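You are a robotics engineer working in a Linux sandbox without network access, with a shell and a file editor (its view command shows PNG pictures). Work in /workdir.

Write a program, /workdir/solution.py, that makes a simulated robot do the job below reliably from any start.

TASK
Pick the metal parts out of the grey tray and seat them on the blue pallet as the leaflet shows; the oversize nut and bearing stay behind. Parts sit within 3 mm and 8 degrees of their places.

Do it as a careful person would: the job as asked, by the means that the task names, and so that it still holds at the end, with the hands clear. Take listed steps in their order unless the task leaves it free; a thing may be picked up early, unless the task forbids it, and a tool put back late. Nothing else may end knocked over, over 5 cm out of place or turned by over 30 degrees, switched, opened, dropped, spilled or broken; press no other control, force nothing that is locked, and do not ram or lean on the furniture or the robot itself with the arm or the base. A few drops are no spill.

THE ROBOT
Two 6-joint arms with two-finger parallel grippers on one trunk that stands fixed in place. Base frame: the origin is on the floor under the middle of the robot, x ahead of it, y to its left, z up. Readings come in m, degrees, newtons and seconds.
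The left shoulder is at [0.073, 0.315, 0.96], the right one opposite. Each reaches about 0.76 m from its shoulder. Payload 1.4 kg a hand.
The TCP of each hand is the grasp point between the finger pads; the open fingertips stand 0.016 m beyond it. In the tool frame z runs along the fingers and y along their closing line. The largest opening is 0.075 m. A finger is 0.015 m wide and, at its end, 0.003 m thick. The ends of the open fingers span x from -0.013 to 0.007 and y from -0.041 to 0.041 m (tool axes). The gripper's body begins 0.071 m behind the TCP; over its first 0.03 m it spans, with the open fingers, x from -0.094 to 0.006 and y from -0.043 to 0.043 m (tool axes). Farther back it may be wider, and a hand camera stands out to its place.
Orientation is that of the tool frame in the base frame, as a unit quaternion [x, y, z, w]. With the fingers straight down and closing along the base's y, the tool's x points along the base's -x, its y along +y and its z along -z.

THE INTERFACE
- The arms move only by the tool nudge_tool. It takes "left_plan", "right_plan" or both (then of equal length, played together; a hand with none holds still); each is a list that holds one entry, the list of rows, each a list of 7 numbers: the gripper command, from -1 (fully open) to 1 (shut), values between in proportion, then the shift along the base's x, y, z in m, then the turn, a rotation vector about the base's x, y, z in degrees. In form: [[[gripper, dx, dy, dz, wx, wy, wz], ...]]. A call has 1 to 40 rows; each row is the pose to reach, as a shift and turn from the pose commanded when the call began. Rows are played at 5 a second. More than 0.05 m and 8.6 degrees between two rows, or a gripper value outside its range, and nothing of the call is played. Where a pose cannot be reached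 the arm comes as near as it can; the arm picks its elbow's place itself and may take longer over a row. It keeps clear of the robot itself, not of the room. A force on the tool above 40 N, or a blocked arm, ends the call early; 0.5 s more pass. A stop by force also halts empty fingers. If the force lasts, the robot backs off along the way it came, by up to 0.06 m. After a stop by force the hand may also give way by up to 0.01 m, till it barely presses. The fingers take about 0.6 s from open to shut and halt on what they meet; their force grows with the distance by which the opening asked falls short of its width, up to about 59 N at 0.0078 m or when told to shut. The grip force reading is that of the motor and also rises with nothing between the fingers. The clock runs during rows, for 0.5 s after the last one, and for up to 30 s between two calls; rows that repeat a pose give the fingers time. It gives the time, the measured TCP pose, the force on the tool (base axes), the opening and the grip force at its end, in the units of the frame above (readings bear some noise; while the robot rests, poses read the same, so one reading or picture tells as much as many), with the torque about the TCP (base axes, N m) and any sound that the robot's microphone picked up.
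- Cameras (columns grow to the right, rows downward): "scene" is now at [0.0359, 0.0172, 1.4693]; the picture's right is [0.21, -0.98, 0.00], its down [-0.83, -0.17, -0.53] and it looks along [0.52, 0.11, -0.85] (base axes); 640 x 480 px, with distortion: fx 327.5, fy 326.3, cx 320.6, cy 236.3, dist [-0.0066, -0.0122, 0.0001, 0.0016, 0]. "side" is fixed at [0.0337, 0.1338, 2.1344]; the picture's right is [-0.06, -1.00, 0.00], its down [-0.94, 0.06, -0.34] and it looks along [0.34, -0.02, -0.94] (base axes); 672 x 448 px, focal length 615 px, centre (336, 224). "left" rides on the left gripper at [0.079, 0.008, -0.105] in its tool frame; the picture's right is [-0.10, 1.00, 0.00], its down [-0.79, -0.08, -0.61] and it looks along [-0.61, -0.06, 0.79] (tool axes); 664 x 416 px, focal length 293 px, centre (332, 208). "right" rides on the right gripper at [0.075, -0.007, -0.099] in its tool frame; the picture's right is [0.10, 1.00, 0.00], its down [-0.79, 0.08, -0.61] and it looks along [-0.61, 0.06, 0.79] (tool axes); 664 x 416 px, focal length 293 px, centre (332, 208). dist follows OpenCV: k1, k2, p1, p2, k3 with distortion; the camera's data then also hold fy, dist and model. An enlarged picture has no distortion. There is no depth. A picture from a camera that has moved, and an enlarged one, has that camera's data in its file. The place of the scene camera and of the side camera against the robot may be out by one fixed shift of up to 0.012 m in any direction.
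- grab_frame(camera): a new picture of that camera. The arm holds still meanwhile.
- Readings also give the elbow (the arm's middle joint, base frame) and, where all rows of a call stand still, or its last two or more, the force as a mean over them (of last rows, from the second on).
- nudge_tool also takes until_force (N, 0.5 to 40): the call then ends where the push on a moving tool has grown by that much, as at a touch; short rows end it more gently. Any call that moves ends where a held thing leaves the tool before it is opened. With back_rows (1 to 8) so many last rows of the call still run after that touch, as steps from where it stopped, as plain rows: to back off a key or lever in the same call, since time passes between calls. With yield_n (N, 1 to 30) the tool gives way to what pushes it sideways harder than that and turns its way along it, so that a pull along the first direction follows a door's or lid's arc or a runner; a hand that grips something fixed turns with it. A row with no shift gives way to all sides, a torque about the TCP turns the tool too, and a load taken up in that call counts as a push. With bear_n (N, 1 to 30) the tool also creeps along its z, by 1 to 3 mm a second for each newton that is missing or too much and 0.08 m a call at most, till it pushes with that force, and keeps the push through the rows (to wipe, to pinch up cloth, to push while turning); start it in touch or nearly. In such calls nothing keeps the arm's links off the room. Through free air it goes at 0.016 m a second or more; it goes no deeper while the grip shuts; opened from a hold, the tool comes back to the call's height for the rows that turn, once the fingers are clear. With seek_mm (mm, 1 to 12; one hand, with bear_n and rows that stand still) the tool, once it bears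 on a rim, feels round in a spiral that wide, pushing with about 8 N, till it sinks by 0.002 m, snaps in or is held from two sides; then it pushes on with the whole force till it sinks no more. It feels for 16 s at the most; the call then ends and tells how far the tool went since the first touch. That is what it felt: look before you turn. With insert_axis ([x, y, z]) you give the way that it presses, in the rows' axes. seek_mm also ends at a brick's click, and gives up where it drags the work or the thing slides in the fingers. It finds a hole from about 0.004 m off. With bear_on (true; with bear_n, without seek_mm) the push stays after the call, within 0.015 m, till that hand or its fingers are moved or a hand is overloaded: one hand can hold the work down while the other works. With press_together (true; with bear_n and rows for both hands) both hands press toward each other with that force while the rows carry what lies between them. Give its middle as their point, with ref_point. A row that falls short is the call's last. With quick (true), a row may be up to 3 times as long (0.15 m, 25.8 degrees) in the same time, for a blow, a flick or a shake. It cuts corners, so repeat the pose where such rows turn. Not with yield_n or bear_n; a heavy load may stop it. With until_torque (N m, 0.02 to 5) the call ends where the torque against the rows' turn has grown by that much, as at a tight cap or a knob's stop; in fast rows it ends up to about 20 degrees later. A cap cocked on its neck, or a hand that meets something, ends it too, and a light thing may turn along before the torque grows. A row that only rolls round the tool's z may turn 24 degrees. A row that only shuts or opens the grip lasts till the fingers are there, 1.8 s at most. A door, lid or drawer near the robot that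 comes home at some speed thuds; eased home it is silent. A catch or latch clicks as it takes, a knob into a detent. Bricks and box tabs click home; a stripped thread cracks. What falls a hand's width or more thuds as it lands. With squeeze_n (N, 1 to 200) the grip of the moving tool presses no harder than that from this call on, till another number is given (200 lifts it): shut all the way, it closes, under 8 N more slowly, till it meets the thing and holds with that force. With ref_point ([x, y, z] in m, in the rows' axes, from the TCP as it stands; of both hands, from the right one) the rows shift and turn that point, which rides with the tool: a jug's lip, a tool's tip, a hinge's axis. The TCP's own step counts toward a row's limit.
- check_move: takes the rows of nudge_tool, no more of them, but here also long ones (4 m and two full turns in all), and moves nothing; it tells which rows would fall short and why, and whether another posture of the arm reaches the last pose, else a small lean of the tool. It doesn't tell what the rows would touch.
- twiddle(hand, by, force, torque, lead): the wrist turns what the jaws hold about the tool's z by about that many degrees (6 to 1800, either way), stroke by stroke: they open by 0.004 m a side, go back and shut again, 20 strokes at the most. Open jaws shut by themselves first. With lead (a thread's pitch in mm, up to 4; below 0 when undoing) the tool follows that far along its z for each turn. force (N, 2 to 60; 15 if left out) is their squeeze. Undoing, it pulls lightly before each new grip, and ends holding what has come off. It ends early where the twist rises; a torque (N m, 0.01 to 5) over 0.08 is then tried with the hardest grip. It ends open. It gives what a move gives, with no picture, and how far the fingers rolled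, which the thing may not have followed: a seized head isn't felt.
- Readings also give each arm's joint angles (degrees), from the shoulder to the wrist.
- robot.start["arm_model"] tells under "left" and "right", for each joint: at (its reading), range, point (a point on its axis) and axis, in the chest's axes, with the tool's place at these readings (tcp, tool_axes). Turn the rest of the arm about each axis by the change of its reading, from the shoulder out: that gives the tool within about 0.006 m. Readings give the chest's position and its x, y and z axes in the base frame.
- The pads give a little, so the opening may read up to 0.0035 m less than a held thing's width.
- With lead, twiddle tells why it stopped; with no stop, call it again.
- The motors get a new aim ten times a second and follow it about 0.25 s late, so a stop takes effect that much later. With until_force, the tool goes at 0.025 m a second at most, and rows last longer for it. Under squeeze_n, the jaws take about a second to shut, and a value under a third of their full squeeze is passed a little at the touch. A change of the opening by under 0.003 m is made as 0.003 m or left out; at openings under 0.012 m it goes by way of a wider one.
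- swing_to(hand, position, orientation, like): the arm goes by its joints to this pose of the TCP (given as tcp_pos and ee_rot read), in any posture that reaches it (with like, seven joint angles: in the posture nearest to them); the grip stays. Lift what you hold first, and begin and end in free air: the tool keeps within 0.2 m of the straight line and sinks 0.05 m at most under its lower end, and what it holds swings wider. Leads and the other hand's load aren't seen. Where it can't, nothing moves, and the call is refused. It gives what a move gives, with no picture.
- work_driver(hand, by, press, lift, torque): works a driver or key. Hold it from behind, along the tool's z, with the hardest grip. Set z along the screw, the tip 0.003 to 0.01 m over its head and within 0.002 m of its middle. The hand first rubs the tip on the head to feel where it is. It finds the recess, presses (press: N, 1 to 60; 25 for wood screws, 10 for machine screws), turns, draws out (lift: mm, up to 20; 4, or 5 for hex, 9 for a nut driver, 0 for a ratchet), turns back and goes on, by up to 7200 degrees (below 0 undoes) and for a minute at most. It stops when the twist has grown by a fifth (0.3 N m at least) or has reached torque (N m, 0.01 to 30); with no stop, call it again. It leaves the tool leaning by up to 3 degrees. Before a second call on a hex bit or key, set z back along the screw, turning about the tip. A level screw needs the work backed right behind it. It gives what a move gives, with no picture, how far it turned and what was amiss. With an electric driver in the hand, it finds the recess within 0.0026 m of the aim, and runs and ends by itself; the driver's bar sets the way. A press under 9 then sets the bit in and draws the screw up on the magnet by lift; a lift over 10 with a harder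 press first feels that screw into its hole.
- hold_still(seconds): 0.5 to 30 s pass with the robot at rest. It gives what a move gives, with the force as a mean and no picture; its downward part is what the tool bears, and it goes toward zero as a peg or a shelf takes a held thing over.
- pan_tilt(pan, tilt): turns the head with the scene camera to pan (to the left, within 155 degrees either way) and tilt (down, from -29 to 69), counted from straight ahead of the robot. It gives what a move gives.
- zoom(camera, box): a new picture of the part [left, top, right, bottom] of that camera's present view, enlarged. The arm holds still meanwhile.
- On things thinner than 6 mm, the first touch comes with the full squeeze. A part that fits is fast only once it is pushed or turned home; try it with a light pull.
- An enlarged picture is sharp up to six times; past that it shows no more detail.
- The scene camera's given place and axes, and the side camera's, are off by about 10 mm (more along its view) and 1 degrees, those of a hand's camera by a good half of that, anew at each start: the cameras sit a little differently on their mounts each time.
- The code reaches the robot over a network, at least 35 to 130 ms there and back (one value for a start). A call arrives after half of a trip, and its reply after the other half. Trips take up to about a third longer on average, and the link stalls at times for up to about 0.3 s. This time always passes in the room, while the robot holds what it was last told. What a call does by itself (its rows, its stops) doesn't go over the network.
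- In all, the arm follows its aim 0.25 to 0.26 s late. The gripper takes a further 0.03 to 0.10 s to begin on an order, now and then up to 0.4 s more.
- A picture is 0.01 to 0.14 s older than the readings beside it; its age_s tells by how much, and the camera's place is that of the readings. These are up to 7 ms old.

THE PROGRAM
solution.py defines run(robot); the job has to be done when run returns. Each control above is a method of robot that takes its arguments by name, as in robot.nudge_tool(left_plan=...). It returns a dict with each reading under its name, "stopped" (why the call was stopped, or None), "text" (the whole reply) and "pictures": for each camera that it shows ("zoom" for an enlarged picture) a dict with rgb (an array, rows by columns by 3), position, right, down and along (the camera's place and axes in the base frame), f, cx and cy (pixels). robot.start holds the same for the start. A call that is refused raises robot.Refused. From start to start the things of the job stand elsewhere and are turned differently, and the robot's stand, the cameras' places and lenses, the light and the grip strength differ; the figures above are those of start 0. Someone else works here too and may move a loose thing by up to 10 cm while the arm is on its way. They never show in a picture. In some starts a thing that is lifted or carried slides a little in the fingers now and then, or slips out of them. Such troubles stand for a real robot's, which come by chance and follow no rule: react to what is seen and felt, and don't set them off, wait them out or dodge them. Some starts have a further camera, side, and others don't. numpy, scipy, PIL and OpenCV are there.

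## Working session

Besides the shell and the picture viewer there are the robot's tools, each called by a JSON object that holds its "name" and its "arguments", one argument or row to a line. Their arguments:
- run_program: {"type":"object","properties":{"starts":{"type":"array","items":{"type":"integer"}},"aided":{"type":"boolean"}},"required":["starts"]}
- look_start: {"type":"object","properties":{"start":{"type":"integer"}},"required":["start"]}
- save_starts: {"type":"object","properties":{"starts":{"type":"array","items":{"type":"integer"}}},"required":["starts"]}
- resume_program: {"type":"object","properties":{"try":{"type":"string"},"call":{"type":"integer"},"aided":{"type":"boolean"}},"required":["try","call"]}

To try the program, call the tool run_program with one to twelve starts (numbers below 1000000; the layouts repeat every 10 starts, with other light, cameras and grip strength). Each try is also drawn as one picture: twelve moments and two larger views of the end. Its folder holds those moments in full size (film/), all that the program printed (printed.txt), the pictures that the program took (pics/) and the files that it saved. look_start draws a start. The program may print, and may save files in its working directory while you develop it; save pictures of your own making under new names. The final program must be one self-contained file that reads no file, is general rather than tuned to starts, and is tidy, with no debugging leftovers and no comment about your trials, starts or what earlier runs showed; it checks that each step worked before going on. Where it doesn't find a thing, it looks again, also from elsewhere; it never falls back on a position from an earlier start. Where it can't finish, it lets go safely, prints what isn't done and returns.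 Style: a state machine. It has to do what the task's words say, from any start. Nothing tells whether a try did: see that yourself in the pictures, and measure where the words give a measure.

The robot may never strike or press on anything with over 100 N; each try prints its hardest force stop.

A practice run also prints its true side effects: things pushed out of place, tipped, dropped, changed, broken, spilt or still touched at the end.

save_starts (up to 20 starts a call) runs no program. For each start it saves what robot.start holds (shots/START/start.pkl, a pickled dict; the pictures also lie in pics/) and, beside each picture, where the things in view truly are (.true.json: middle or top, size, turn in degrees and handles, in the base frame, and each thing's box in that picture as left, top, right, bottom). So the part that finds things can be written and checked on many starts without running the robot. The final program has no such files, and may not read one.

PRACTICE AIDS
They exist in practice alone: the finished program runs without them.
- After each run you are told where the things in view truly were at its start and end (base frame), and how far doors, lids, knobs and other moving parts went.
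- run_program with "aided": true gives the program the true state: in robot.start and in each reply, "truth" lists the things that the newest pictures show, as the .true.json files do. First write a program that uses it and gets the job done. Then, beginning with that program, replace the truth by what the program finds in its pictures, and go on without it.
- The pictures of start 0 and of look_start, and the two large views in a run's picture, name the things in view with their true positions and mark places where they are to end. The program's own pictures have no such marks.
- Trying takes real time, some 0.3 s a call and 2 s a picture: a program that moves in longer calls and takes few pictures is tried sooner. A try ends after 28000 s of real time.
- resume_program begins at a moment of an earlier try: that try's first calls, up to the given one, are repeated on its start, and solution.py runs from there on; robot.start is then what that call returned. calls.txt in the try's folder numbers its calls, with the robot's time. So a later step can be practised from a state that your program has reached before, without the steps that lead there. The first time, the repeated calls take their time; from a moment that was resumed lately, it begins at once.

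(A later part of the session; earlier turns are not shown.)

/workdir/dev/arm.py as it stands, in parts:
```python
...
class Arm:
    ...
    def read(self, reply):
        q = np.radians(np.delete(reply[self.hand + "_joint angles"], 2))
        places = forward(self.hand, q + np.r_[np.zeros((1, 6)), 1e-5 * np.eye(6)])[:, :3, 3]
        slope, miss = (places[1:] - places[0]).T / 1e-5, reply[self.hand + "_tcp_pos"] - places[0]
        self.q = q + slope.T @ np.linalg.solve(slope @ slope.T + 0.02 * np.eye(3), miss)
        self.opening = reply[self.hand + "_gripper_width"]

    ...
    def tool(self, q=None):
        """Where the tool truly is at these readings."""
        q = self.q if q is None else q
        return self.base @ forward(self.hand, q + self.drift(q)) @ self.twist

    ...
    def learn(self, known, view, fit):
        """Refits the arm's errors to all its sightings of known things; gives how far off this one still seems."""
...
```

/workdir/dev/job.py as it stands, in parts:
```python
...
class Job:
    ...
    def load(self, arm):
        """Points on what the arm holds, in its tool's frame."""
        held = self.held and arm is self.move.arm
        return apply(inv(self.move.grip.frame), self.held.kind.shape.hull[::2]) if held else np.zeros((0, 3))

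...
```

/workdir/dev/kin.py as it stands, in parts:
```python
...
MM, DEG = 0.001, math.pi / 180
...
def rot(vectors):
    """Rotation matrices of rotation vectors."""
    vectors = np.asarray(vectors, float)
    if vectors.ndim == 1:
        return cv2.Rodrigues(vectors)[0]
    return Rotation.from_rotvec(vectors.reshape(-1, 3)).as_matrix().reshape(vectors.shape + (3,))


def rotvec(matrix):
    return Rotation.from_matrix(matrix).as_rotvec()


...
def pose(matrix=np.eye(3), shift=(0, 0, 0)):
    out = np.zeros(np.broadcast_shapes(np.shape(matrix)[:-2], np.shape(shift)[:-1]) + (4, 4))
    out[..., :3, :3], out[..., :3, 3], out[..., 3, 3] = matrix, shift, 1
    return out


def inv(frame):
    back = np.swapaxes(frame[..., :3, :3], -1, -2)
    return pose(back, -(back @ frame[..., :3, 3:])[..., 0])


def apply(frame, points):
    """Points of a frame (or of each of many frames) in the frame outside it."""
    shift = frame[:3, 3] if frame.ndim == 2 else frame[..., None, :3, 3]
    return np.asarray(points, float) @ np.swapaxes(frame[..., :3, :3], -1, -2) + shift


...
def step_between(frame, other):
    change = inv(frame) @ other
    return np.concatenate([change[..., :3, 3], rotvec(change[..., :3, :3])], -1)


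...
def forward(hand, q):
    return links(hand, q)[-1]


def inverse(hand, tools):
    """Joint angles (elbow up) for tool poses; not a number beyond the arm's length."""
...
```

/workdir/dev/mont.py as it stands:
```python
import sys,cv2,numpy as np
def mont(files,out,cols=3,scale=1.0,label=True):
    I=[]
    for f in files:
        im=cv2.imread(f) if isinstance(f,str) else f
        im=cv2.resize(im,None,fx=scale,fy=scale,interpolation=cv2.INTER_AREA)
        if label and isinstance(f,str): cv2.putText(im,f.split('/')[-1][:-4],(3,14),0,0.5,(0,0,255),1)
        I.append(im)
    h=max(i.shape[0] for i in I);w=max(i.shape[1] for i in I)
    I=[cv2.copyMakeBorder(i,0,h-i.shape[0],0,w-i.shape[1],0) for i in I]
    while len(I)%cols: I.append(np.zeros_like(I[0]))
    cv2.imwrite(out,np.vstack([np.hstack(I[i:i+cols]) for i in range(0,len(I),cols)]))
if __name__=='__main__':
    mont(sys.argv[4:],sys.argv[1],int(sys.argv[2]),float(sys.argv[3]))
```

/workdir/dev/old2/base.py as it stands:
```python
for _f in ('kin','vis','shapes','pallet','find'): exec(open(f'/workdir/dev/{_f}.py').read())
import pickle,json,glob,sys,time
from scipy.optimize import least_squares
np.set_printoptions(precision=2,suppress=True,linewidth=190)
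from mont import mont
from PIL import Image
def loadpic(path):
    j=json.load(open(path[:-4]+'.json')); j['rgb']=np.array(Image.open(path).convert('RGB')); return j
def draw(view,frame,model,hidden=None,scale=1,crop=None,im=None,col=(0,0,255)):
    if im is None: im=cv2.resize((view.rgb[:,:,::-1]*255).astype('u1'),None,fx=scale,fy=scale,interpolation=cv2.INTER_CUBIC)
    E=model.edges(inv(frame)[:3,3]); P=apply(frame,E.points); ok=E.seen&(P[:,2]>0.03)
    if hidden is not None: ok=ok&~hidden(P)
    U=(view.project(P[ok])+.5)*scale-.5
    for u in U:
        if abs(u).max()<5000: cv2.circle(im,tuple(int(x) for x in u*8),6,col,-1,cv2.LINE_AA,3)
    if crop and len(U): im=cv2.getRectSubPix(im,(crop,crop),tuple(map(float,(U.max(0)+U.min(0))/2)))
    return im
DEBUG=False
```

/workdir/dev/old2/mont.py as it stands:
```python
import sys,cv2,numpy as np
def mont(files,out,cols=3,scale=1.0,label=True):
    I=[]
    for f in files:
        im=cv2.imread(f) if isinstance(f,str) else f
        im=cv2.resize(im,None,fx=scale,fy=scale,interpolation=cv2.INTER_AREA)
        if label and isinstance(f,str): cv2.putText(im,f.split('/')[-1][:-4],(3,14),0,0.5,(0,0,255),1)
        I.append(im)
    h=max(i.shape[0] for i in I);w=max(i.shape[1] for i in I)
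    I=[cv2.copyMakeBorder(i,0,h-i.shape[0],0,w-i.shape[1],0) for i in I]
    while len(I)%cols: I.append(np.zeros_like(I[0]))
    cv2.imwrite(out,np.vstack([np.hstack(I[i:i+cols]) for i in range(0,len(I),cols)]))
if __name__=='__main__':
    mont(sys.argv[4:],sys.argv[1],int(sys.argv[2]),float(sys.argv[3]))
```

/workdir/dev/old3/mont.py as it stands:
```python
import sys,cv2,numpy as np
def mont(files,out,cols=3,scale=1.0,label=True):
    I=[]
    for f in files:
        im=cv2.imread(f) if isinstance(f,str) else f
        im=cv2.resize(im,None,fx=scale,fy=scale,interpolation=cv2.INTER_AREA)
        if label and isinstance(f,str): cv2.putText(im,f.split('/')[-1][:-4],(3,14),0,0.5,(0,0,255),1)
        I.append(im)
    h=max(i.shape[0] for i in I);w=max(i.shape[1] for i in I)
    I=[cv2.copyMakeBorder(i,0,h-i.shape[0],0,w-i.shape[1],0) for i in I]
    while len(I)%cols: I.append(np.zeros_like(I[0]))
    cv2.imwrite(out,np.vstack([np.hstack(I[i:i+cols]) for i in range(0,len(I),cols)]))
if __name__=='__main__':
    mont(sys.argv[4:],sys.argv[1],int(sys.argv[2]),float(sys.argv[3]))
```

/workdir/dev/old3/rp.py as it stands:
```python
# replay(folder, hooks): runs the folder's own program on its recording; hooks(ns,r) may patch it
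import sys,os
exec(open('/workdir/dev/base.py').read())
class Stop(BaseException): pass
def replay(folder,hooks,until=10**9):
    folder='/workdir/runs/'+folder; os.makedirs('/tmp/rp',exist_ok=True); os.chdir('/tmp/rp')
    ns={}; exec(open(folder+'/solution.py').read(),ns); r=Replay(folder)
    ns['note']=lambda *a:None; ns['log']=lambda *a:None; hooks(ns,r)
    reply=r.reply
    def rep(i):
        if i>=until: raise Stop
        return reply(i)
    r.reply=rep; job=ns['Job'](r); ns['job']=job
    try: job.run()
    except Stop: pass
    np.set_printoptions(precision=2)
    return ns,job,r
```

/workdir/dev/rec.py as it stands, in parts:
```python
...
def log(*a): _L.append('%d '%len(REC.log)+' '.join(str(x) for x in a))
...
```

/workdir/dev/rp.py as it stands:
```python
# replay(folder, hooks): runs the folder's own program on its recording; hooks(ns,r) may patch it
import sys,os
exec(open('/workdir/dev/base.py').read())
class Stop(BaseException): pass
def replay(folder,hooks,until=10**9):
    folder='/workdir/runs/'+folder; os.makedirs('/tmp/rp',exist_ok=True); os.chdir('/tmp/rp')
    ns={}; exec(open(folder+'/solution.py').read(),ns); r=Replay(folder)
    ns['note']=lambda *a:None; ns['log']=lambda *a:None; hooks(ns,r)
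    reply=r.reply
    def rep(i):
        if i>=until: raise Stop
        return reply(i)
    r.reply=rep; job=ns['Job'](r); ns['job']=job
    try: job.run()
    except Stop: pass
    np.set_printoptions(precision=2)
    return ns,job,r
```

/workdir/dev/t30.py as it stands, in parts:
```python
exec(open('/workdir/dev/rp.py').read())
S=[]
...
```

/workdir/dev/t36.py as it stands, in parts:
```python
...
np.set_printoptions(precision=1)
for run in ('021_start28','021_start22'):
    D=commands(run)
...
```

```bash
cd /workdir/dev; cat > t37.py <<'E'
exec(open('/workdir/dev/rp.py').read())
def hooks(ns,r):
    A=ns['Arm']; learn=A.learn
    def l(s,known,view,fit):
        before=s.tool(); o=learn(s,known,view,fit)
        if s.hand=='left':
            d=step_between(before,known@inv(fit.frame)@before); res=step_between(s.tool(),inv(o)@s.tool()); k=np.repeat([1e3,1/DEG],3)
            raw=step_between(forward('left',s.q),known@inv(fit.frame)@before)
            print(r.i,(s.q/DEG).round(),'raw',(raw*k).round(1),'res',(res*k).round(1)[:3],'tq-q',((inverse('left',known@inv(fit.frame)@before)-s.q)/DEG).round(0),int(fit.count))
        return o
    A.learn=l
ns,job,r=replay('021_start28',hooks,580)
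print(job.arms[0].errors/DEG, job.arms[1].errors/DEG)
E
OMP_NUM_THREADS=1 python t37.py 2>&1 | sed 's/  */ /g'
```

```text
28 [18. 37. 55. 82. 94. -3.] raw [ 3.1 13.4 -2.3 -2.8 4.5 2.1] res [-0. 0. -0.] tq-q [-0. 5. -9. 8. 3. -2.] 1288
30 [ 12. -35. 127. 62. 77. 106.] raw [-13.7 0.7 10.4 -3.4 -4.9 1. ] res [ 0. -0.1 0.1] tq-q [-0. 4. -2. 2. 4. -2.] 1710
32 [-23. 13. 97. 72. 57. 33.] raw [-0.1 -2.5 3.5 -4.9 1.3 -0.5] res [-0.2 -0.4 0.4] tq-q [ 2. 4. -5. 4. 3. 1.] 1712
35 [ 58. 43. 55. 51. 86. -97.] raw [ 21.5 -19.6 3.8 6.3 2.4 1.6] res [-0.7 -1.5 -0.2] tq-q [-2. 3. -5. 8. 3. -3.] 307
38 [ 56. 32. 83. 34. 75. 110.] raw [-27.4 9.5 6.4 -3.8 -5.2 0.7] res [0.6 1.8 0. ] tq-q [-1. 2. -2. 6. 3. -3.] 333
40 [50. 53. 51. 46. 71. 63.] raw [-10.4 24.7 4.9 -6.2 -1.1 0.3] res [2.1 1.3 0.6] tq-q [-1. 3. -4. 7. 4. -3.] 342
72 [ 4. 31. 87. 56. 84. -52.] raw [ 5.7 6.2 -3.1 2.2 5.5 1.3] res [-0. 0.1 -0. ] tq-q [ 0. 5. -8. 8. 3. -2.] 1080
80 [ 66. 58. 60. 56. 83. -62.] raw [32.1 -2.4 -2.6 3.7 5.8 1.1] res [ 1.2 -0. -0.6] tq-q [-2. 3. -4. 7. 4. -4.] 78
132 [22. 38. 74. 62. 89. 79.] raw [-13.2 6.3 2.8 -5.1 -3.1 1.9] res [ 0.3 0.2 -0.3] tq-q [-0. 4. -7. 7. 4. -2.] 1214
141 [ 66. 58. 61. 56. 83. -62.] raw [33. -2.3 -3.4 3.7 6.1 0.9] res [ 1.5 -0.3 -1.3] tq-q [-2. 3. -4. 8. 4. -3.] 65
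231 [ -2. 22. 101. 22. 95. 15.] raw [ 3.8 4.7 7.2 -3.8 3.5 2.2] res [ 0.9 -0.4 0.4] tq-q [ 1. 4. -5. 6. 3. -1.] 296
240 [61. 58. 51. 34. 88. 4.] raw [20.2 24.4 2.4 -3.3 5.2 2.1] res [ 1. -0.3 -0.5] tq-q [-1. 2. -3. 6. 2. -3.] 558
243 [61. 59. 55. 29. 89. 4.] raw [19.3 27.2 2. -3.3 5.1 1.8] res [-0. 1.8 -0.7] tq-q [-2. 2. -3. 6. 2. -3.] 486
290 [27. 57. 39. 67. 91. 23.] raw [-1.2 16.8 -1.5 -4.2 1.8 1.9] res [ 0.8 1. -3.6] tq-q [ -1. 5. -11. 9. 3. -2.] 644
300 [58. 45. 81. 38. 89. 15.] raw [ 7.9 29.3 1.1 -4.7 3.8 1.8] res [-1.1 -0.2 -0.1] tq-q [-2. 2. -2. 5. 3. -3.] 110
338 [ 10. 35. 79. 63. 86. -11.] raw [ 2.8 12.1 -3.5 -2.1 5. 1.5] res [0.6 0.7 0.9] tq-q [-0. 4. -7. 7. 3. -2.] 604
346 [ 62. 63. 46. 67. 86. -26.] raw [24.7 15.3 -3.4 -0.5 6.5 1.5] res [-0.1 -1.8 -1.6] tq-q [-2. 3. -6. 8. 3. -3.] 231
387 [ 7. -1. 127. 28. 88. 3.] raw [ 1.9 11.5 5. -2.9 4.3 1.6] res [-0.7 -0.4 0.1] tq-q [-0. 4. -4. 4. 3. -2.] 717
396 [ 55. 66. 35. 53. 81. -15.] raw [27.9 18.9 -1.4 -1.5 6.2 1. ] res [ 5.9 0.5 -0.8] tq-q [-2. 3. -4. 7. 3. -3.] 565
399 [ 56. 70. 36. 48. 80. -15.] raw [27.4 19.4 -2.7 -1.6 6.1 1. ] res [ 4.9 0.6 -2. ] tq-q [-2. 3. -4. 7. 3. -3.] 509
406 [ 55. 68. 31. 55. 80. -15.] raw [29.5 15.6 -0.8 -1.5 6.2 1.2] res [ 6.6 -2.4 -0.1] tq-q [-1. 1. -1. 5. 3. -3.] 564
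409 [ 55. 71. 35. 49. 80. -15.] raw [26.8 16.7 -2.2 -1.6 6.1 1.2] res [ 3.8 -1.7 -1.6] tq-q [-1. 2. -4. 7. 3. -3.] 496
428 [ -0. 13. 111. 51. 86. -46.] raw [ 4.5 7.9 -3.7 1.5 5.3 1.4] res [-0.3 0.2 -0.3] tq-q [ 0. 4. -6. 6. 3. -2.] 310
480 [ 20. 35. 83. 52. 95. -116.] raw [12.3 -3.9 2.5 6.8 0.7 2.3] res [0.2 1.9 0.3] tq-q [ -0. 6. -10. 10. 4. -2.] 280
488 [ 67. 61. 53. 67. 96. -51.] raw [29. 6.4 -2.3 2.3 5.7 2.6] res [-0.6 1.2 -2.5] tq-q [-2. 3. -5. 7. 3. -4.] 385
555 [ 4. 26. 93. 32. 79. -22.] raw [ 6.2 5.1 5.8 -0.6 5.7 0.9] res [-0.2 -2. 1.3] tq-q [ 0. 4. -6. 7. 3. -1.] 357
564 [52. 59. 49. 49. 95. 24.] raw [-17.1 17.9 -9.1 -3.4 -0.8 2. ] res [-21.4 -6.1 -15.5] tq-q [-1. 2. -8. 6. 3. -3.] 987
567 [52. 58. 59. 39. 96. 23.] raw [ 4.2 27.6 2.5 -5.1 3.3 2.7] res [-0.2 0.9 -2. ] tq-q [-1. 3. -5. 7. 3. -3.] 693
[ 1.07 0.09 -0.1 5.44 3.33 -0.28 0.45 0.31 0.87 -0.01 1.34 0.24 -0.3 0.1 -0.83 0.44 -0.44 0.32] [-0.08 0.34 0.78 -3.37 -0.35 0.38 0.83 -0.01 0.92 0.53 -0.63 0.37 0.13 0.03 -1.45 0.03 0.27 -0.12]
```

```bash
cd /workdir/dev; cat > t38.py <<'E'
exec(open('base.py').read())
R=pickle.load(open('/workdir/runs/021_start28/rec.pkl','rb'))
np.set_printoptions(precision=1)
for i in range(559,568):
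    n,k,b=R['log'][i]
    p=next(iter(b['pictures'].values()),None)
    print(i+1,n,b.get('time_s'),b.get('left_joint angles'),np.array(b['left_tcp_pos'])*1e3 if 'left_tcp_pos' in b else None,p and (np.array(p['position'])*1e3,p.get('age_s')),b.get('left_force'))
print(R['log'][563][2].keys()); print(R['log'][563][2]['text'][:400])
for t in R['log'][563][2]['truth']: print(t['name'],t['centre'],t.get('box'))
E
python t38.py | cut -c1-220; cd ../runs/021_start28; python ../../dev/mont.py /tmp/m.png 3 0.8 n0564_pallet* n0567_pallet* n0291_take*
```

```text
560 nudge_tool 904.1 [3.3, 25.8, 0.0, 86.3, 42.3, 79.8, -21.0] [510.1 260.3 926.5] None [-4.5, -0.6, -3.4]
561 nudge_tool 907.9 [51.4, 59.4, 0.0, 27.7, 68.7, 95.0, 23.5] [ 400.9 -132.6  930.3] None [-5.9, 9.2, -4.6]
562 nudge_tool 909.4 [51.6, 59.1, 0.0, 48.6, 48.8, 95.1, 23.8] [ 404.  -138.4  841.2] None [8.5, -9.8, -0.7]
563 zoom None None None (array([308.6, -73.4, 904.3]), 0.086) None
564 grab_frame None None None (array([309.1, -73.9, 905. ]), 0.085) None
565 nudge_tool 912.9 [52.0, 58.4, 0.0, 59.3, 39.5, 96.1, 23.1] [ 396.2 -130.2  799.8] None [3.4, -5.6, 6.7]
566 zoom None None None (array([300.7, -64.9, 863.3]), 0.072) None
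567 grab_frame None None None (array([300.7, -64.9, 863.3]), 0.071) None
568 nudge_tool 915.4 [51.8, 60.3, 0.0, 55.7, 39.2, 96.3, 23.6] [ 407.2 -139.9  801.8] None [-0.7, -1.0, 1.4]
dict_keys(['stopped', 'text', 'taken', 'truth', 'pictures'])
taken
kit pallet [0.471, -0.216, 0.761] None
cap screw [0.53, -0.309, 0.775] None
cap screw [0.481, -0.282, 0.775] None
bronze bush [0.365, -0.22, 0.777] None
bronze bush [0.419, -0.249, 0.777] None
shaft collar [0.506, -0.235, 0.772] None
shaft collar [0.556, -0.262, 0.772] None
toothed pulley [0.448, -0.204, 0.778] None
ball bearing [0.389, -0.174, 0.767] None
steel nut [0.538, -0.19, 0.766] None
steel nut [0.583, -0.215, 0.766] None
parallel key [0.426, -0.136, 0.831] None
parallel key [0.481, -0.16, 0.767] None
oversize nut [0.367, 0.136, 0.813] None
oversize bearing [0.515, 0.13, 0.811] None
grey picking tray [0.443, 0.195, 0.799] None
```

```bash
cd /workdir/dev; cat > t39.py <<'E'
exec(open('/workdir/dev/rp.py').read())
S=[]
def hooks(ns,r):
    A=ns['Arm']; learn=A.learn
    def l(s,known,view,fit):
        S.append((r.i,s.hand,s.q,known@inv(fit.frame)@s.tool(),fit.count)); return learn(s,known,view,fit)
    A.learn=l
ns,job,r=replay('021_start28',hooks,580)
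sc=job.scene; a,b=sc.tray.frame[:3,3],sc.pallet.frame[:3,3]; A,B=np.array([.443,.195,.857]),np.array([.471,-.216,.765])
yaw=math.atan2(*(B-A)[1::-1])-math.atan2(*(b-a)[1::-1]); H=pose(shift=A)@pose(rot(yaw*Z))@pose(shift=-a); print(yaw/DEG,(A-a)*1e3,(apply(H,b)-B)*1e3)
arm=job.arms[0]; np.set_printoptions(precision=1)
for i in (296,351,434,442,486,78,139,336,384,561,562):
    q=np.radians(np.delete(r.log[i-1][2]['left_joint angles'],2)); print(i,q/DEG,inverse('left',H@arm.tool(q))/DEG)
for i,h,q,T,c in S:
    if h=='left' and c>200: T=H@T; F=forward(h,q); print(i,(q/DEG).round(),'dp',((T-F)[:3,3]*1e3).round(),'dw',(rotvec(T[:3,:3]@F[:3,:3].T)/DEG).round(1),'dq',((inverse(h,T)-q)/DEG).round(1))
E
OMP_NUM_THREADS=1 python t39.py 2>&1 | sed 's/  */ /g'
```

```text
0.0246222971877776 [-2.86 -6.76 -2.76] [ 0.01 -0.12 0. ]
296 [26.7 59.8 29.5 73.6 90.4 18.5] [27. nan nan nan 93.8 17. ]
351 [ 62.1 60.4 27.6 77. 86.8 -26.5] [ 61.3 nan nan nan 90. -29.1]
434 [ 62.2 57.4 33.1 79.4 86.3 -25.9] [ 61.3 66.8 16.2 92.1 89.7 -28.5]
442 [56.8 55.6 34.8 79.5 86. 13.7] [56.1 62.7 22.6 89.5 89.6 11.3]
486 [ 66.7 52.7 44.6 82.5 95.7 -51.2] [ 65.6 57.1 38. 89.8 99.4 -53.9]
78 [ 65.7 55.5 36.8 80.3 82.9 -62.4] [ 64.7 62.5 25. 90.9 86.4 -65.1]
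139 [ 65.6 55.7 36.4 80.2 82.8 -62.7] [ 64.6 63. 24. 91.1 86.3 -65.4]
336 [ 10.2 34.3 58.8 82.6 85.7 -11.6] [ 11. 39.2 51.2 89.6 88.8 -12.4]
384 [-52. 2.2 90.7 81.5 89.9 -0.1] [-48.1 3.2 90.5 85.1 92.3 2.1]
561 [51.4 59.4 27.7 68.7 95. 23.5] [51. nan nan nan 98.3 21.2]
562 [51.6 59.1 48.6 48.8 95.1 23.8] [51.1 64.2 40.4 56.7 98.4 21.4]
28 [18. 37. 55. 82. 94. -3.] dp [-1. 7. 0.] dw [ 4.4 3.2 -1.4] dq [ 0.5 4.9 -7.6 7. 3.1 -1.1]
30 [ 12. -35. 127. 62. 77. 106.] dp [ 1. 3. -16.] dw [ 5.1 3.3 -0.1] dq [ 2.6 3.6 -0.8 1.5 4.8 0.6]
32 [-23. 13. 97. 72. 57. 33.] dp [ -0. -10. -5.] dw [ 1.7 4.5 -1.7] dq [ 3. 2.4 -2.6 2.9 3.1 1.7]
35 [ 58. 43. 55. 51. 86. -97.] dp [ 11. 15. -16.] dw [ 7. -0.1 -0. ] dq [-0.9 4.8 -6.9 8.1 2.9 -2.7]
38 [ 56. 32. 83. 34. 75. 110.] dp [ 9. 12. -22.] dw [ 6.4 -0.7 0.1] dq [-0.6 3. -3.3 5.8 3.5 -2.5]
40 [50. 53. 51. 46. 71. 63.] dp [ 5. 12. -21.] dw [ 6.3 -0.2 0.2] dq [-0.1 4.3 -6.2 7.1 3.8 -1.9]
72 [ 4. 31. 87. 56. 84. -52.] dp [-1. 2. -0.] dw [ 3.4 4.7 -1.5] dq [ 1.1 4.5 -6.6 7.1 3. -0.6]
132 [22. 38. 74. 62. 89. 79.] dp [-1. 8. -6.] dw [ 5.5 2.5 -1.5] dq [ 0.7 4.2 -6.4 6.6 4. -1.1]
231 [ -2. 22. 101. 22. 95. 15.] dp [ -3. -3. -11.] dw [3.2 4.7 0.2] dq [ 1.7 3.3 -3.8 5. 3.8 -0.2]
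240 [61. 58. 51. 34. 88. 4.] dp [ 10. 18. -18.] dw [ 6.4 -0.6 -0. ] dq [-0.7 4. -5.6 6.9 2.7 -2.7]
243 [61. 59. 55. 29. 89. 4.] dp [ 13. 19. -17.] dw [ 6.3 -0.5 0.3] dq [-1.1 3.9 -5.5 6.9 2.5 -2.7]
290 [27. 57. 39. 67. 91. 23.] dp [-1. 10. -3.] dw [ 4.7 1.4 -0.8] dq [ 0.2 5.4 -10.3 8.1 3.3 -1.5]
338 [ 10. 35. 79. 63. 86. -11.] dp [-1. 6. -0.] dw [ 3.9 3.8 -1.6] dq [ 0.6 4.1 -6. 6.4 3.1 -1. ]
346 [ 62. 63. 46. 67. 86. -26.] dp [12. 18. -2.] dw [ 6.4 -0.5 -1.6] dq [ -0.9 5.9 -10.2 9.8 3.4 -2.6]
387 [ 7. -1. 127. 28. 88. 3.] dp [-1. 4. -9.] dw [ 3.7 3.9 -0.3] dq [ 1. 3.8 -2.9 3.4 3.1 -0.7]
396 [ 55. 66. 35. 53. 81. -15.] dp [ 8. 23. -15.] dw [ 6.4 0.1 -0.3] dq [-0.9 5.7 -9.2 9.2 2.8 -2.6]
399 [ 56. 70. 36. 48. 80. -15.] dp [ 8. 23. -13.] dw [ 6.4 -0. -0.3] dq [-1. 5.7 -9.6 9.5 2.9 -2.6]
406 [ 55. 68. 31. 55. 80. -15.] dp [ 4. 23. -16.] dw [ 6.5 -0. -0.6] dq [-0.6 4.4 -6.5 7.8 3. -2.5]
409 [ 55. 71. 35. 49. 80. -15.] dp [ 5. 22. -13.] dw [ 6.4 -0.1 -0.6] dq [-0.6 5.7 -9.7 9.5 3. -2.6]
428 [ -0. 13. 111. 51. 86. -46.] dp [-1. 2. 1.] dw [ 2.9 4.7 -1.5] dq [ 1.2 4. -4.6 5.4 2.9 -0.4]
480 [ 20. 35. 83. 52. 95. -116.] dp [ 3. 5. -4.] dw [ 5.7 4.4 -1.1] dq [ 0.5 5.9 -9.2 9.3 3.7 -1.1]
488 [ 67. 61. 53. 67. 96. -51.] dp [16. 16. 3.] dw [ 6.3 -0.5 -2.1] dq [-1.3 4.8 -8.2 8.6 3.3 -3.2]
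555 [ 4. 26. 93. 32. 79. -22.] dp [ -3. -1. -11.] dw [ 3.6 4.6 -0.3] dq [ 1.4 4. -5.1 5.9 3.4 -0.4]
564 [52. 59. 49. 49. 95. 24.] dp [17. 5. 11.] dw [ 3.1 -2.6 -0.4] dq [ -0.5 4.3 -10.7 7. 3.3 -2.4]
567 [52. 58. 59. 39. 96. 23.] dp [ 8. 19. -8.] dw [ 6.5 0.1 -0.6] dq [-0.7 4. -6.6 7.5 3.3 -2.6]
```

```bash
cd /workdir/dev; wc -l kin.py vis.py shapes.py pallet.py arm.py find.py plan.py job.py rec.py; cat build.sh; cat kin.py arm.py
```

```text
   165 kin.py
   293 vis.py
   201 shapes.py
   130 pallet.py
   299 arm.py
   367 find.py
   250 plan.py
   334 job.py
    46 rec.py
  2085 total
#!/bin/bash
cd /workdir/dev; cat kin.py vis.py shapes.py pallet.py arm.py find.py plan.py ${1:-job.py} rec.py > ../solution.py; python -m py_compile ../solution.py && wc -l ../solution.py
"""Seats the drive kit's parts from the grey tray on the blue pallet, in the leaflet's order.

A state machine (class Job) surveys the table with the head camera, plans one move, carries it out under the hand
cameras and surveys again. Lengths are in metres and angles in radians; poses are 4 x 4 matrices.
"""
import collections
import functools
import itertools
import math

import cv2
import numpy as np
from scipy.optimize import least_squares
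from scipy.spatial import cKDTree
from scipy.spatial.transform import Rotation

# ---------------------------------------------------------------- geometry

MM, DEG = 0.001, math.pi / 180
X, Y, Z = np.eye(3)


def rot(vectors):
    """Rotation matrices of rotation vectors."""
    vectors = np.asarray(vectors, float)
    if vectors.ndim == 1:
        return cv2.Rodrigues(vectors)[0]
    return Rotation.from_rotvec(vectors.reshape(-1, 3)).as_matrix().reshape(vectors.shape + (3,))


def rotvec(matrix):
    return Rotation.from_matrix(matrix).as_rotvec()


def about(axis, angles):
    """Rotation matrices for angles about one unit axis."""
    cross = np.cross(np.eye(3), axis)
    return np.eye(3) + np.multiply.outer(np.sin(angles), cross) + np.multiply.outer(1 - np.cos(angles), cross @ cross)


def pose(matrix=np.eye(3), shift=(0, 0, 0)):
    out = np.zeros(np.broadcast_shapes(np.shape(matrix)[:-2], np.shape(shift)[:-1]) + (4, 4))
    out[..., :3, :3], out[..., :3, 3], out[..., 3, 3] = matrix, shift, 1
    return out


def inv(frame):
    back = np.swapaxes(frame[..., :3, :3], -1, -2)
    return pose(back, -(back @ frame[..., :3, 3:])[..., 0])


def apply(frame, points):
    """Points of a frame (or of each of many frames) in the frame outside it."""
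    shift = frame[:3, 3] if frame.ndim == 2 else frame[..., None, :3, 3]
    return np.asarray(points, float) @ np.swapaxes(frame[..., :3, :3], -1, -2) + shift


def raised(frame, height):
    return pose(shift=np.multiply.outer(height, Z)) @ frame


def turned(frame, matrix):
    """The frame turned about its own origin, by a rotation given in the outer axes."""
    return pose(matrix @ frame[..., :3, :3], frame[..., :3, 3])


def moved(frame, step):
    return frame @ pose(rot(step[..., 3:]), step[..., :3])


def step_between(frame, other):
    change = inv(frame) @ other
    return np.concatenate([change[..., :3, 3], rotvec(change[..., :3, :3])], -1)


def unit(vector):
    vector = np.asarray(vector, float)
    return vector / (np.linalg.norm(vector, axis=-1, keepdims=True) + 1e-12)


def length(vector):
    return np.linalg.norm(vector, axis=-1)


def onto(vector, other):
    """The shortest rotation that takes one direction onto another."""
    axis = np.cross(vector, other)
    return rot(unit(axis) * math.atan2(length(axis), np.dot(vector, other)))


def levelled(frame):
    return turned(frame, onto(frame[:3, 2], Z))


def span(reach, step):
    """Values from -reach to reach, with zero among them."""
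    return np.arange(-int(reach / step + 0.01), int(reach / step + 0.01) + 1) * step


def grid(*axes):
    return np.stack(np.meshgrid(*axes, indexing="ij"), -1).reshape(-1, len(axes))


def corners(half_sizes):
    return grid(*[[-half, half] for half in half_sizes])


# ---------------------------------------------------------------- kinematics

SIDE = {"left": -1.0, "right": 1.0}
DOWN = np.diag([-1.0, 1.0, -1.0])
UPPER, FORE, FORE_SKEW = 0.264, math.hypot(0.245, 0.06), math.atan2(0.06, 0.245)
WRIST, HAND, CRANK = 0.074, 0.1663, 0.044
LOW = np.array([-148, -88, 2, -88, 2, -118]) * DEG
HIGH = np.array([75, 118, 175, 88, 178, 118]) * DEG
BULK = np.vstack([grid([-0.094, 0.006], [-0.052, 0.052], [-0.065, -0.175]), grid([0.1], [-0.02, 0.02], [-0.11]),
                  grid([0], [-0.04, 0.04], [0.016])])


def shoulder(hand):
    return np.array([0.06, -0.3 * SIDE[hand], 0.96])


def links(hand, q):
    """The frames of the six joints and of the tool, for joint angles."""
    s, frames, frame = SIDE[hand], [], pose(shift=shoulder(hand))
    axes = (s * Z, Y, Y, Y, -s * X, -s * Z)
    steps = (0 * X, 0.02 * X, UPPER * Z, [0.245, 0, 0.06], -WRIST * Z, 0 * X)
    for axis, step, turn in zip(axes, steps, np.moveaxis(q - np.array([0, 0, 90, 90, 90, 0]) * DEG, -1, 0)):
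        frame = frame @ pose(about(axis, turn), step)
        frames.append(frame)
    return frames + [frame @ pose(DOWN, [-CRANK, 0, -HAND])]


def forward(hand, q):
    return links(hand, q)[-1]


def inverse(hand, tools):
    """Joint angles (elbow up) for tool poses; not a number beyond the arm's length."""
    s, axes = SIDE[hand], tools[..., :3, :3]
    x, y, z = np.moveaxis(tools[..., :3, 3] + axes @ [-CRANK, 0, -HAND] - shoulder(hand), -1, 0)
    yaw = np.arctan2(y, x)
    cos, sin = np.cos(yaw)[..., None], np.sin(yaw)[..., None]
    outward, across = cos * axes[..., 0, :] + sin * axes[..., 1, :], cos * axes[..., 1, :] - sin * axes[..., 0, :]
    roll = -np.arcsin(np.clip(across[..., 2], -1, 1))
    pitch = np.arctan2(-outward[..., 2], -axes[..., 2, 2])
    spin = np.arctan2(across[..., 0], across[..., 1])
    reach, height = np.hypot(x, y) - 0.02 + WRIST * np.sin(pitch), z + WRIST * np.cos(pitch)
    bend = (reach ** 2 + height ** 2 - UPPER ** 2 - FORE ** 2) / (2 * UPPER * FORE)
    bend = np.arccos(np.where(np.abs(bend) <= 1, bend, np.nan))
    lean = np.arctan2(reach, height) - np.arctan2(FORE * np.sin(bend), UPPER + FORE * np.cos(bend))
    elbow = bend + FORE_SKEW
    return np.stack([s * yaw, lean, elbow, pitch - lean - elbow + math.pi, math.pi / 2 + s * roll, s * spin], -1)


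def cramped(hand, q):
    """Whether the hand would come too near the robot's own trunk at these joint angles."""
    x, y, z = np.moveaxis(apply(forward(hand, q), BULK), -1, 0)
    return ((x < 0.175 - 0.02 * (z > 0.92)) & (np.abs(y) < 0.5) & (z < 1.12)).any(-1)


def tool_turn(yaw, pitch):
    """Fingers down, leaning by pitch toward the direction yaw, closing line level."""
    return about(Z, yaw) @ about(-Y, pitch) @ DOWN

# ---------------------------------------------------------------- the arms

TIP = np.array([0.005, 0.0, 0.016])
FULL_OPENING = 0.075
PARK = np.array([-52, 2, 92, 80, 90, 0]) * DEG
FRICTION = np.array([0.28, 0.62, 0.42, 0.34, 0.36, 0.3]) * DEG
PLAY = np.array([0.05, 0.1, 0.1, 0.1, 0.1, 0.1]) * DEG
ERROR_SPREAD = np.repeat([0.04, 0.02, 0.025, 0.02, 0.012], [6, 4, 3, 2, 3])


def finger_back(z):
    """The tool's x of a finger's slanted edge at the tool's z."""
    return np.interp(z, [-0.054, -0.04, -0.019, 0.016], [-0.094, -0.054, -0.03, -0.005])


def finger_thickness(z):
    return np.interp(z, [-0.049, -0.011, 0.016], [0.022, 0.007, 0.003])


def loads(q):
    """Stand-ins for gravity's torque on the joints."""
    _, lean, elbow, bend, roll, _ = np.moveaxis(q, -1, 0)
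    upper, fore, pitch = np.sin(lean), np.sin(lean + elbow - FORE_SKEW), lean + elbow + bend - math.pi
    hand, none = -np.sin(pitch) * np.sin(roll), 0 * lean
    return np.stack([none, upper + 0.8 * fore + 0.25 * hand - 1.3, fore + 0.3 * hand - 0.95, hand,
                     np.cos(roll) * np.cos(pitch), none], -1)


def eased(count):
    part = np.arange(1, count + 1) / count
    return part * part * (3 - 2 * part) if count > 3 else part


def enlarged(link, camera, lens, points, most):
    """A picture of that camera, enlarged round these points as far as they allow; lens is a whole view of it."""
    if points is not None:
        pixels = np.clip(lens.pixels(points), 0, lens.size)
        half = lens.size / 2 * max(1 / most, (np.ptp(pixels, axis=0) / lens.size).max())
        if half[0] < 0.45 * lens.size[0]:
            middle = np.clip((pixels.min(0) + pixels.max(0)) / 2, half, lens.size - half)
            box = np.r_[middle - half, middle + half].round(1).tolist()
            return View(link.call("zoom", camera=camera, box=box)["pictures"]["zoom"])
    return View(link.call("grab_frame", camera=camera)["pictures"][camera])


class Arm:
    """One arm: its readings, what is known of their errors, its camera and its motion."""

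    def __init__(self, link, hand):
        self.link, self.hand = link, hand
        self.read(link.robot.start)
        self.command, self.way, self.grip = self.q, np.zeros(6), -1.0
        self.unsure = self.stopped = False
        self.lens = View(link.robot.start["pictures"][hand])
        self.mount = inv(forward(hand, self.q)) @ self.lens.frame
        self.sightings = []
        self.adopt(np.zeros(len(ERROR_SPREAD)))

    def read(self, reply):
        q = np.radians(np.delete(reply[self.hand + "_joint angles"], 2))
        places = forward(self.hand, q + np.r_[np.zeros((1, 6)), 1e-5 * np.eye(6)])[:, :3, 3]
        slope, miss = (places[1:] - places[0]).T / 1e-5, reply[self.hand + "_tcp_pos"] - places[0]
        self.q = q + slope.T @ np.linalg.solve(slope @ slope.T + 0.02 * np.eye(3), miss)
        self.opening = reply[self.hand + "_gripper_width"]

    def adopt(self, errors):
        """Takes on these errors: the joints' offsets and sag, the base's shift and tilt, and the hand's twist."""
        self.errors, foot = errors, shoulder(self.hand)
        self.base = pose(rot([*errors[13:15], 0]), foot + errors[10:13]) @ pose(shift=-foot)
        self.twist = pose(rot(errors[15:]), TIP) @ pose(shift=-TIP)

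    def drift(self, q):
        return self.errors[:6] + np.r_[0, self.errors[6:10], 0] * loads(q)

    def tool(self, q=None):
        """Where the tool truly is at these readings."""
        q = self.q if q is None else q
        return self.base @ forward(self.hand, q + self.drift(q)) @ self.twist

    def solve(self, tools, margin=0.03):
        """The readings at which the tool truly has these poses; not a number where it cannot."""
        true = inverse(self.hand, inv(self.base) @ tools @ inv(self.twist))
        q = true - self.drift(true - self.drift(true))
        fine = ((q > LOW + margin) & (q < HIGH - margin)).all(-1) & (q[..., 2] > FORE_SKEW + 0.14 + 3 * margin)
        return np.where((fine & ~cramped(self.hand, q))[..., None], q, np.nan)

    def learn(self, known, view, fit):
        """Refits the arm's errors to all its sightings of known things; gives how far off this one still seems."""
        noise = 4 * fit.covariance + hinged(inv(fit.frame) @ self.tool(), [0.7 * MM] * 3 + [0.003] * 3)
        self.sightings.append((self.q, self.mount @ inv(view.frame) @ fit.frame, known,
                               np.linalg.inv(np.linalg.cholesky(noise))))
        qs, seen, knowns, weights = (np.array(column) for column in zip(*self.sightings))

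        def misses(errors):
            self.adopt(errors)
            steps = step_between(self.tool(qs) @ seen, knowns)
            return np.r_[(weights @ steps[..., None]).ravel(), errors / ERROR_SPREAD]

        self.adopt(least_squares(misses, self.errors, x_scale=0.01, loss="soft_l1", f_scale=3).x)
        return self.tool() @ seen[-1] @ inv(known)

    def look(self, points=None, most=6.0):
        """A picture of the hand's camera: all of it, or enlarged round these points."""
        tool, opening = self.tool(), self.opening
        self.lens.frame = tool @ self.mount
        view = enlarged(self.link, self.hand, self.lens, points, most)
        view.frame, view.hides = self.lens.frame, lambda places: self.hides(apply(inv(tool), places), opening)
        return view

    def hides(self, points, opening):
        """Which points, given in the tool's frame, the fingers or the gripper's body hide from the camera."""
        eye, half, margin = self.mount[:3, 3], opening / 2, 1.2 * MM
        run = points - eye

        def crossing(axis, level):
            part = (level - eye[axis]) / np.where(np.abs(run[..., axis]) < 1e-9, 1e-9, run[..., axis])
            return (part > 0) & (part < 1), np.moveaxis(eye + part[..., None] * run, -1, 0)

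        met, (x, y, z) = crossing(0, 0.007)
        hidden = met & (z < TIP[2] + margin) & (np.abs(y) > half - margin) & (np.abs(y) < half + finger_thickness(z) + margin)
        hidden |= met & (z < -0.055)
        for side in (-1, 1):
            met, (x, y, z) = crossing(1, side * (half - 0.4 * MM))
            hidden |= met & (z < TIP[2] + margin) & (x < 0.007 + margin) & (x > finger_back(z) - margin)
        return hidden

    def send(self, commands):
        """Plays joint commands as rows of tool poses; tells whether all were played."""
        steps, last = [], self.command
        for q in commands:
            gap = step_between(forward(self.hand, last), forward(self.hand, q))
            count = int(max(length(gap[:3]) / 0.044, length(gap[3:]) / 0.135)) + 1
            steps += list(np.linspace(last, q, count + 1)[1:])
            last = q
        while steps:
            origin, tools = forward(self.hand, self.command), forward(self.hand, np.array(steps[:40]))
            turns = np.degrees(rotvec(tools[:, :3, :3] @ origin[:3, :3].T))
            count = np.argmax(np.r_[length(turns) > 150, True])
            rows = np.c_[[self.grip] * len(tools), tools[:, :3, 3] - origin[:3, 3], turns][:count]
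            reply = self.link.call("nudge_tool", **{self.hand + "_plan": [rows.tolist()]})
            self.stopped = bool(reply["stopped"])
            if self.stopped or "out of reach" in reply["text"]:
                self.command, self.way, self.unsure = self.q, np.zeros(6), True
                return False
            self.command, steps = steps[count - 1], steps[count:]
        return True

    def follow(self, path):
        """Moves through joint readings, leading each joint by its friction; tells whether it was not stopped."""
        commands, last = [], self.q
        for q in path:
            moving = np.abs(q - last) > PLAY
            self.way, last = np.where(moving, np.sign(q - last), self.way), np.where(moving, q, last)
            commands.append(q + self.way * FRICTION)
        return self.send(commands)

    def settle(self, q):
        """Commands joint angles outright: rows are relative, so after one fell short the command is not known."""
        tool = forward(self.hand, q)
        try:
            reply = self.link.call("swing_to", hand=self.hand, position=tool[:3, 3].tolist(),
                                   orientation=Rotation.from_matrix(tool[:3, :3]).as_quat().tolist(),
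                                   like=np.insert(np.degrees(q), 2, 0).tolist())
        except self.link.robot.Refused:
            return
        self.unsure = bool(reply["stopped"])
        self.command, self.way = self.q if self.unsure else q, np.zeros(6)

    def swing(self, *stops):
        """Moves by the joints through free air to each of these readings; tells whether it came near them all."""
        for stop in stops:
            gap = step_between(forward(self.hand, self.q), forward(self.hand, stop))
            rows = max(length(gap[:3]), length(gap[3:]) / 3.2, np.abs(stop - self.q).max() / 3.7) / 0.029
            self.follow(self.q + np.outer(eased(int(rows) + 2), stop - self.q))
            if self.stopped:
                return False
            if self.unsure or np.abs(stop - self.q).max() > 2.5 * DEG:
                if DEBUG: log('SETTLE', self.unsure, (stop - self.q) / DEG)
                self.settle(stop)
            if np.abs(stop - self.q).max() > 3.5 * DEG:
                return False
        return True

    def glide(self, *tools, pace=0.012):
        """Moves the tool in straight lines through these poses; tells whether it could."""
        path, last = [], self.tool()
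        for tool in tools:
            gap = step_between(last, tool)
            parts = eased(int(max(length(gap[:3]), length(gap[3:]) / 5) / pace) + 2)
            path.append(self.solve(moved(last, np.outer(parts, gap)), 0.0))
            last = tool
        path = np.concatenate(path)
        return not np.isnan(path[-1, 0]) and self.follow(path[~np.isnan(path[:, 0])])

    def alight(self, tool, rise, across, along):
        """Comes down on a pose from rise above it, anew while it misses by more than across or, in height, along.

        Gives the pose that it aimed at in the end, or None if something is in the way.
        """
        aim = tool
        for attempt in range(5):
            if not self.glide(raised(aim, 0.01 if attempt else rise), aim):
                return None
            miss = (self.tool() - tool)[:3, 3]
            if DEBUG: log('miss', miss * 1e3)
            if length(miss) > 9 * MM:
                return None
            if length(miss[:2]) < across and abs(miss[2]) < along:
                break
            aim = pose(shift=-0.45 * miss) @ aim
        return aim

    def aim_opening(self, opening):
        """Sets the opening that the next rows ask for."""
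        self.grip = float(np.clip(1 - 2 * opening / FULL_OPENING, -1, 1))

    def aimed_opening(self):
        return (1 - self.grip) / 2 * FULL_OPENING

    def set_opening(self, opening):
        self.aim_opening(opening)
        return self.send([self.command] * 2)

    def find_fingertips(self):
        """Places the camera on the tool by the open fingertips: the tops of what darkens when the fingers open."""
        self.set_opening(0.01)
        shut = self.look(apply(self.tool(), TIP + corners([0.012, 0.05, 0.012])))
        self.set_opening(FULL_OPENING)
        opened = self.look(apply(self.tool(), TIP + corners([0.012, 0.05, 0.012])))
        before, after = (view.smooth(1.0).sum(-1) for view in (shut, opened))
        before = before * np.median(after[:40] / (before[:40] + 1e-4))
        dark = cv2.morphologyEx((after < 0.55 * before).astype(np.uint8), cv2.MORPH_OPEN, np.ones((3, 3), np.uint8))
        count, labels, stats, _ = cv2.connectedComponentsWithStats(dark)
        if count < 3:
            return False
        pixels = []
        for label in 1 + np.argsort(-stats[1:, cv2.CC_STAT_AREA])[:2]:
            rows, columns = np.nonzero(labels == label)
            pixels.append([columns[rows <= rows.min() + opened.focal[0] / 130].mean(), rows.min() - 0.5])
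        rays = unit(opened.rays(sorted(pixels))) @ self.mount[:3, :3].T
        tips = TIP + np.outer([-1, 1], Y) * (self.opening / 2 + 1.5 * MM)
        across = np.eye(3) - rays[:, :, None] * rays[:, None, :]
        place = np.linalg.solve(across.sum(0), (across @ tips[:, :, None]).sum(0))[:, 0]
        if length(across[0] @ (tips[0] - place)) > 1.5 * MM or length(place - self.mount[:3, 3]) > 0.035:
            return False
        self.mount = pose(self.mount[:3, :3], place)
        return True


class Head:
    """The scene camera; trim is the turn that levels it."""

    def __init__(self, link):
        self.link, self.trim = link, np.eye(4)
        self.whole, self.closeups = None, []

    def turn(self, pan, tilt):
        self.link.call("pan_tilt", pan=pan, tilt=tilt)
        self.whole = None

    def level(self, frame):
        """Turns the picture of the room about the camera until that frame stands upright; gives the frame."""
        before = self.whole.frame
        self.whole.frame = turned(before, onto(frame[:3, 2], Z))
        self.trim = self.trim @ inv(before) @ self.whole.frame
        return self.whole.frame @ inv(before) @ frame

    def look(self, points=None, most=6.0):
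        view = enlarged(self.link, "scene", self.whole, points, most)
        view.frame = view.frame @ self.trim
        if points is None:
            self.whole, self.closeups = view, []
        return view

    def closeup(self, centre, radius=0.045):
        """The sharpest picture round a point, taken anew unless one since the last whole picture shows it."""
        points = centre + corners([radius, radius, 0.01])
        for view in self.closeups:
            if view.holds(view.pixels(points)).all():
                return view
        self.closeups.append(self.look(points))
        return self.closeups[-1]


class Link:
    """The robot's calls, with the arms' readings kept up to date."""

    def __init__(self, robot):
        self.robot = robot
        self.arms = [Arm(self, hand) for hand in SIDE]
        self.head = Head(self)

    def call(self, name, **arguments):
        reply = getattr(self.robot, name)(**arguments)
        if "left_tcp_pos" in reply:
            for arm in self.arms:
                arm.read(reply)
        return reply
```

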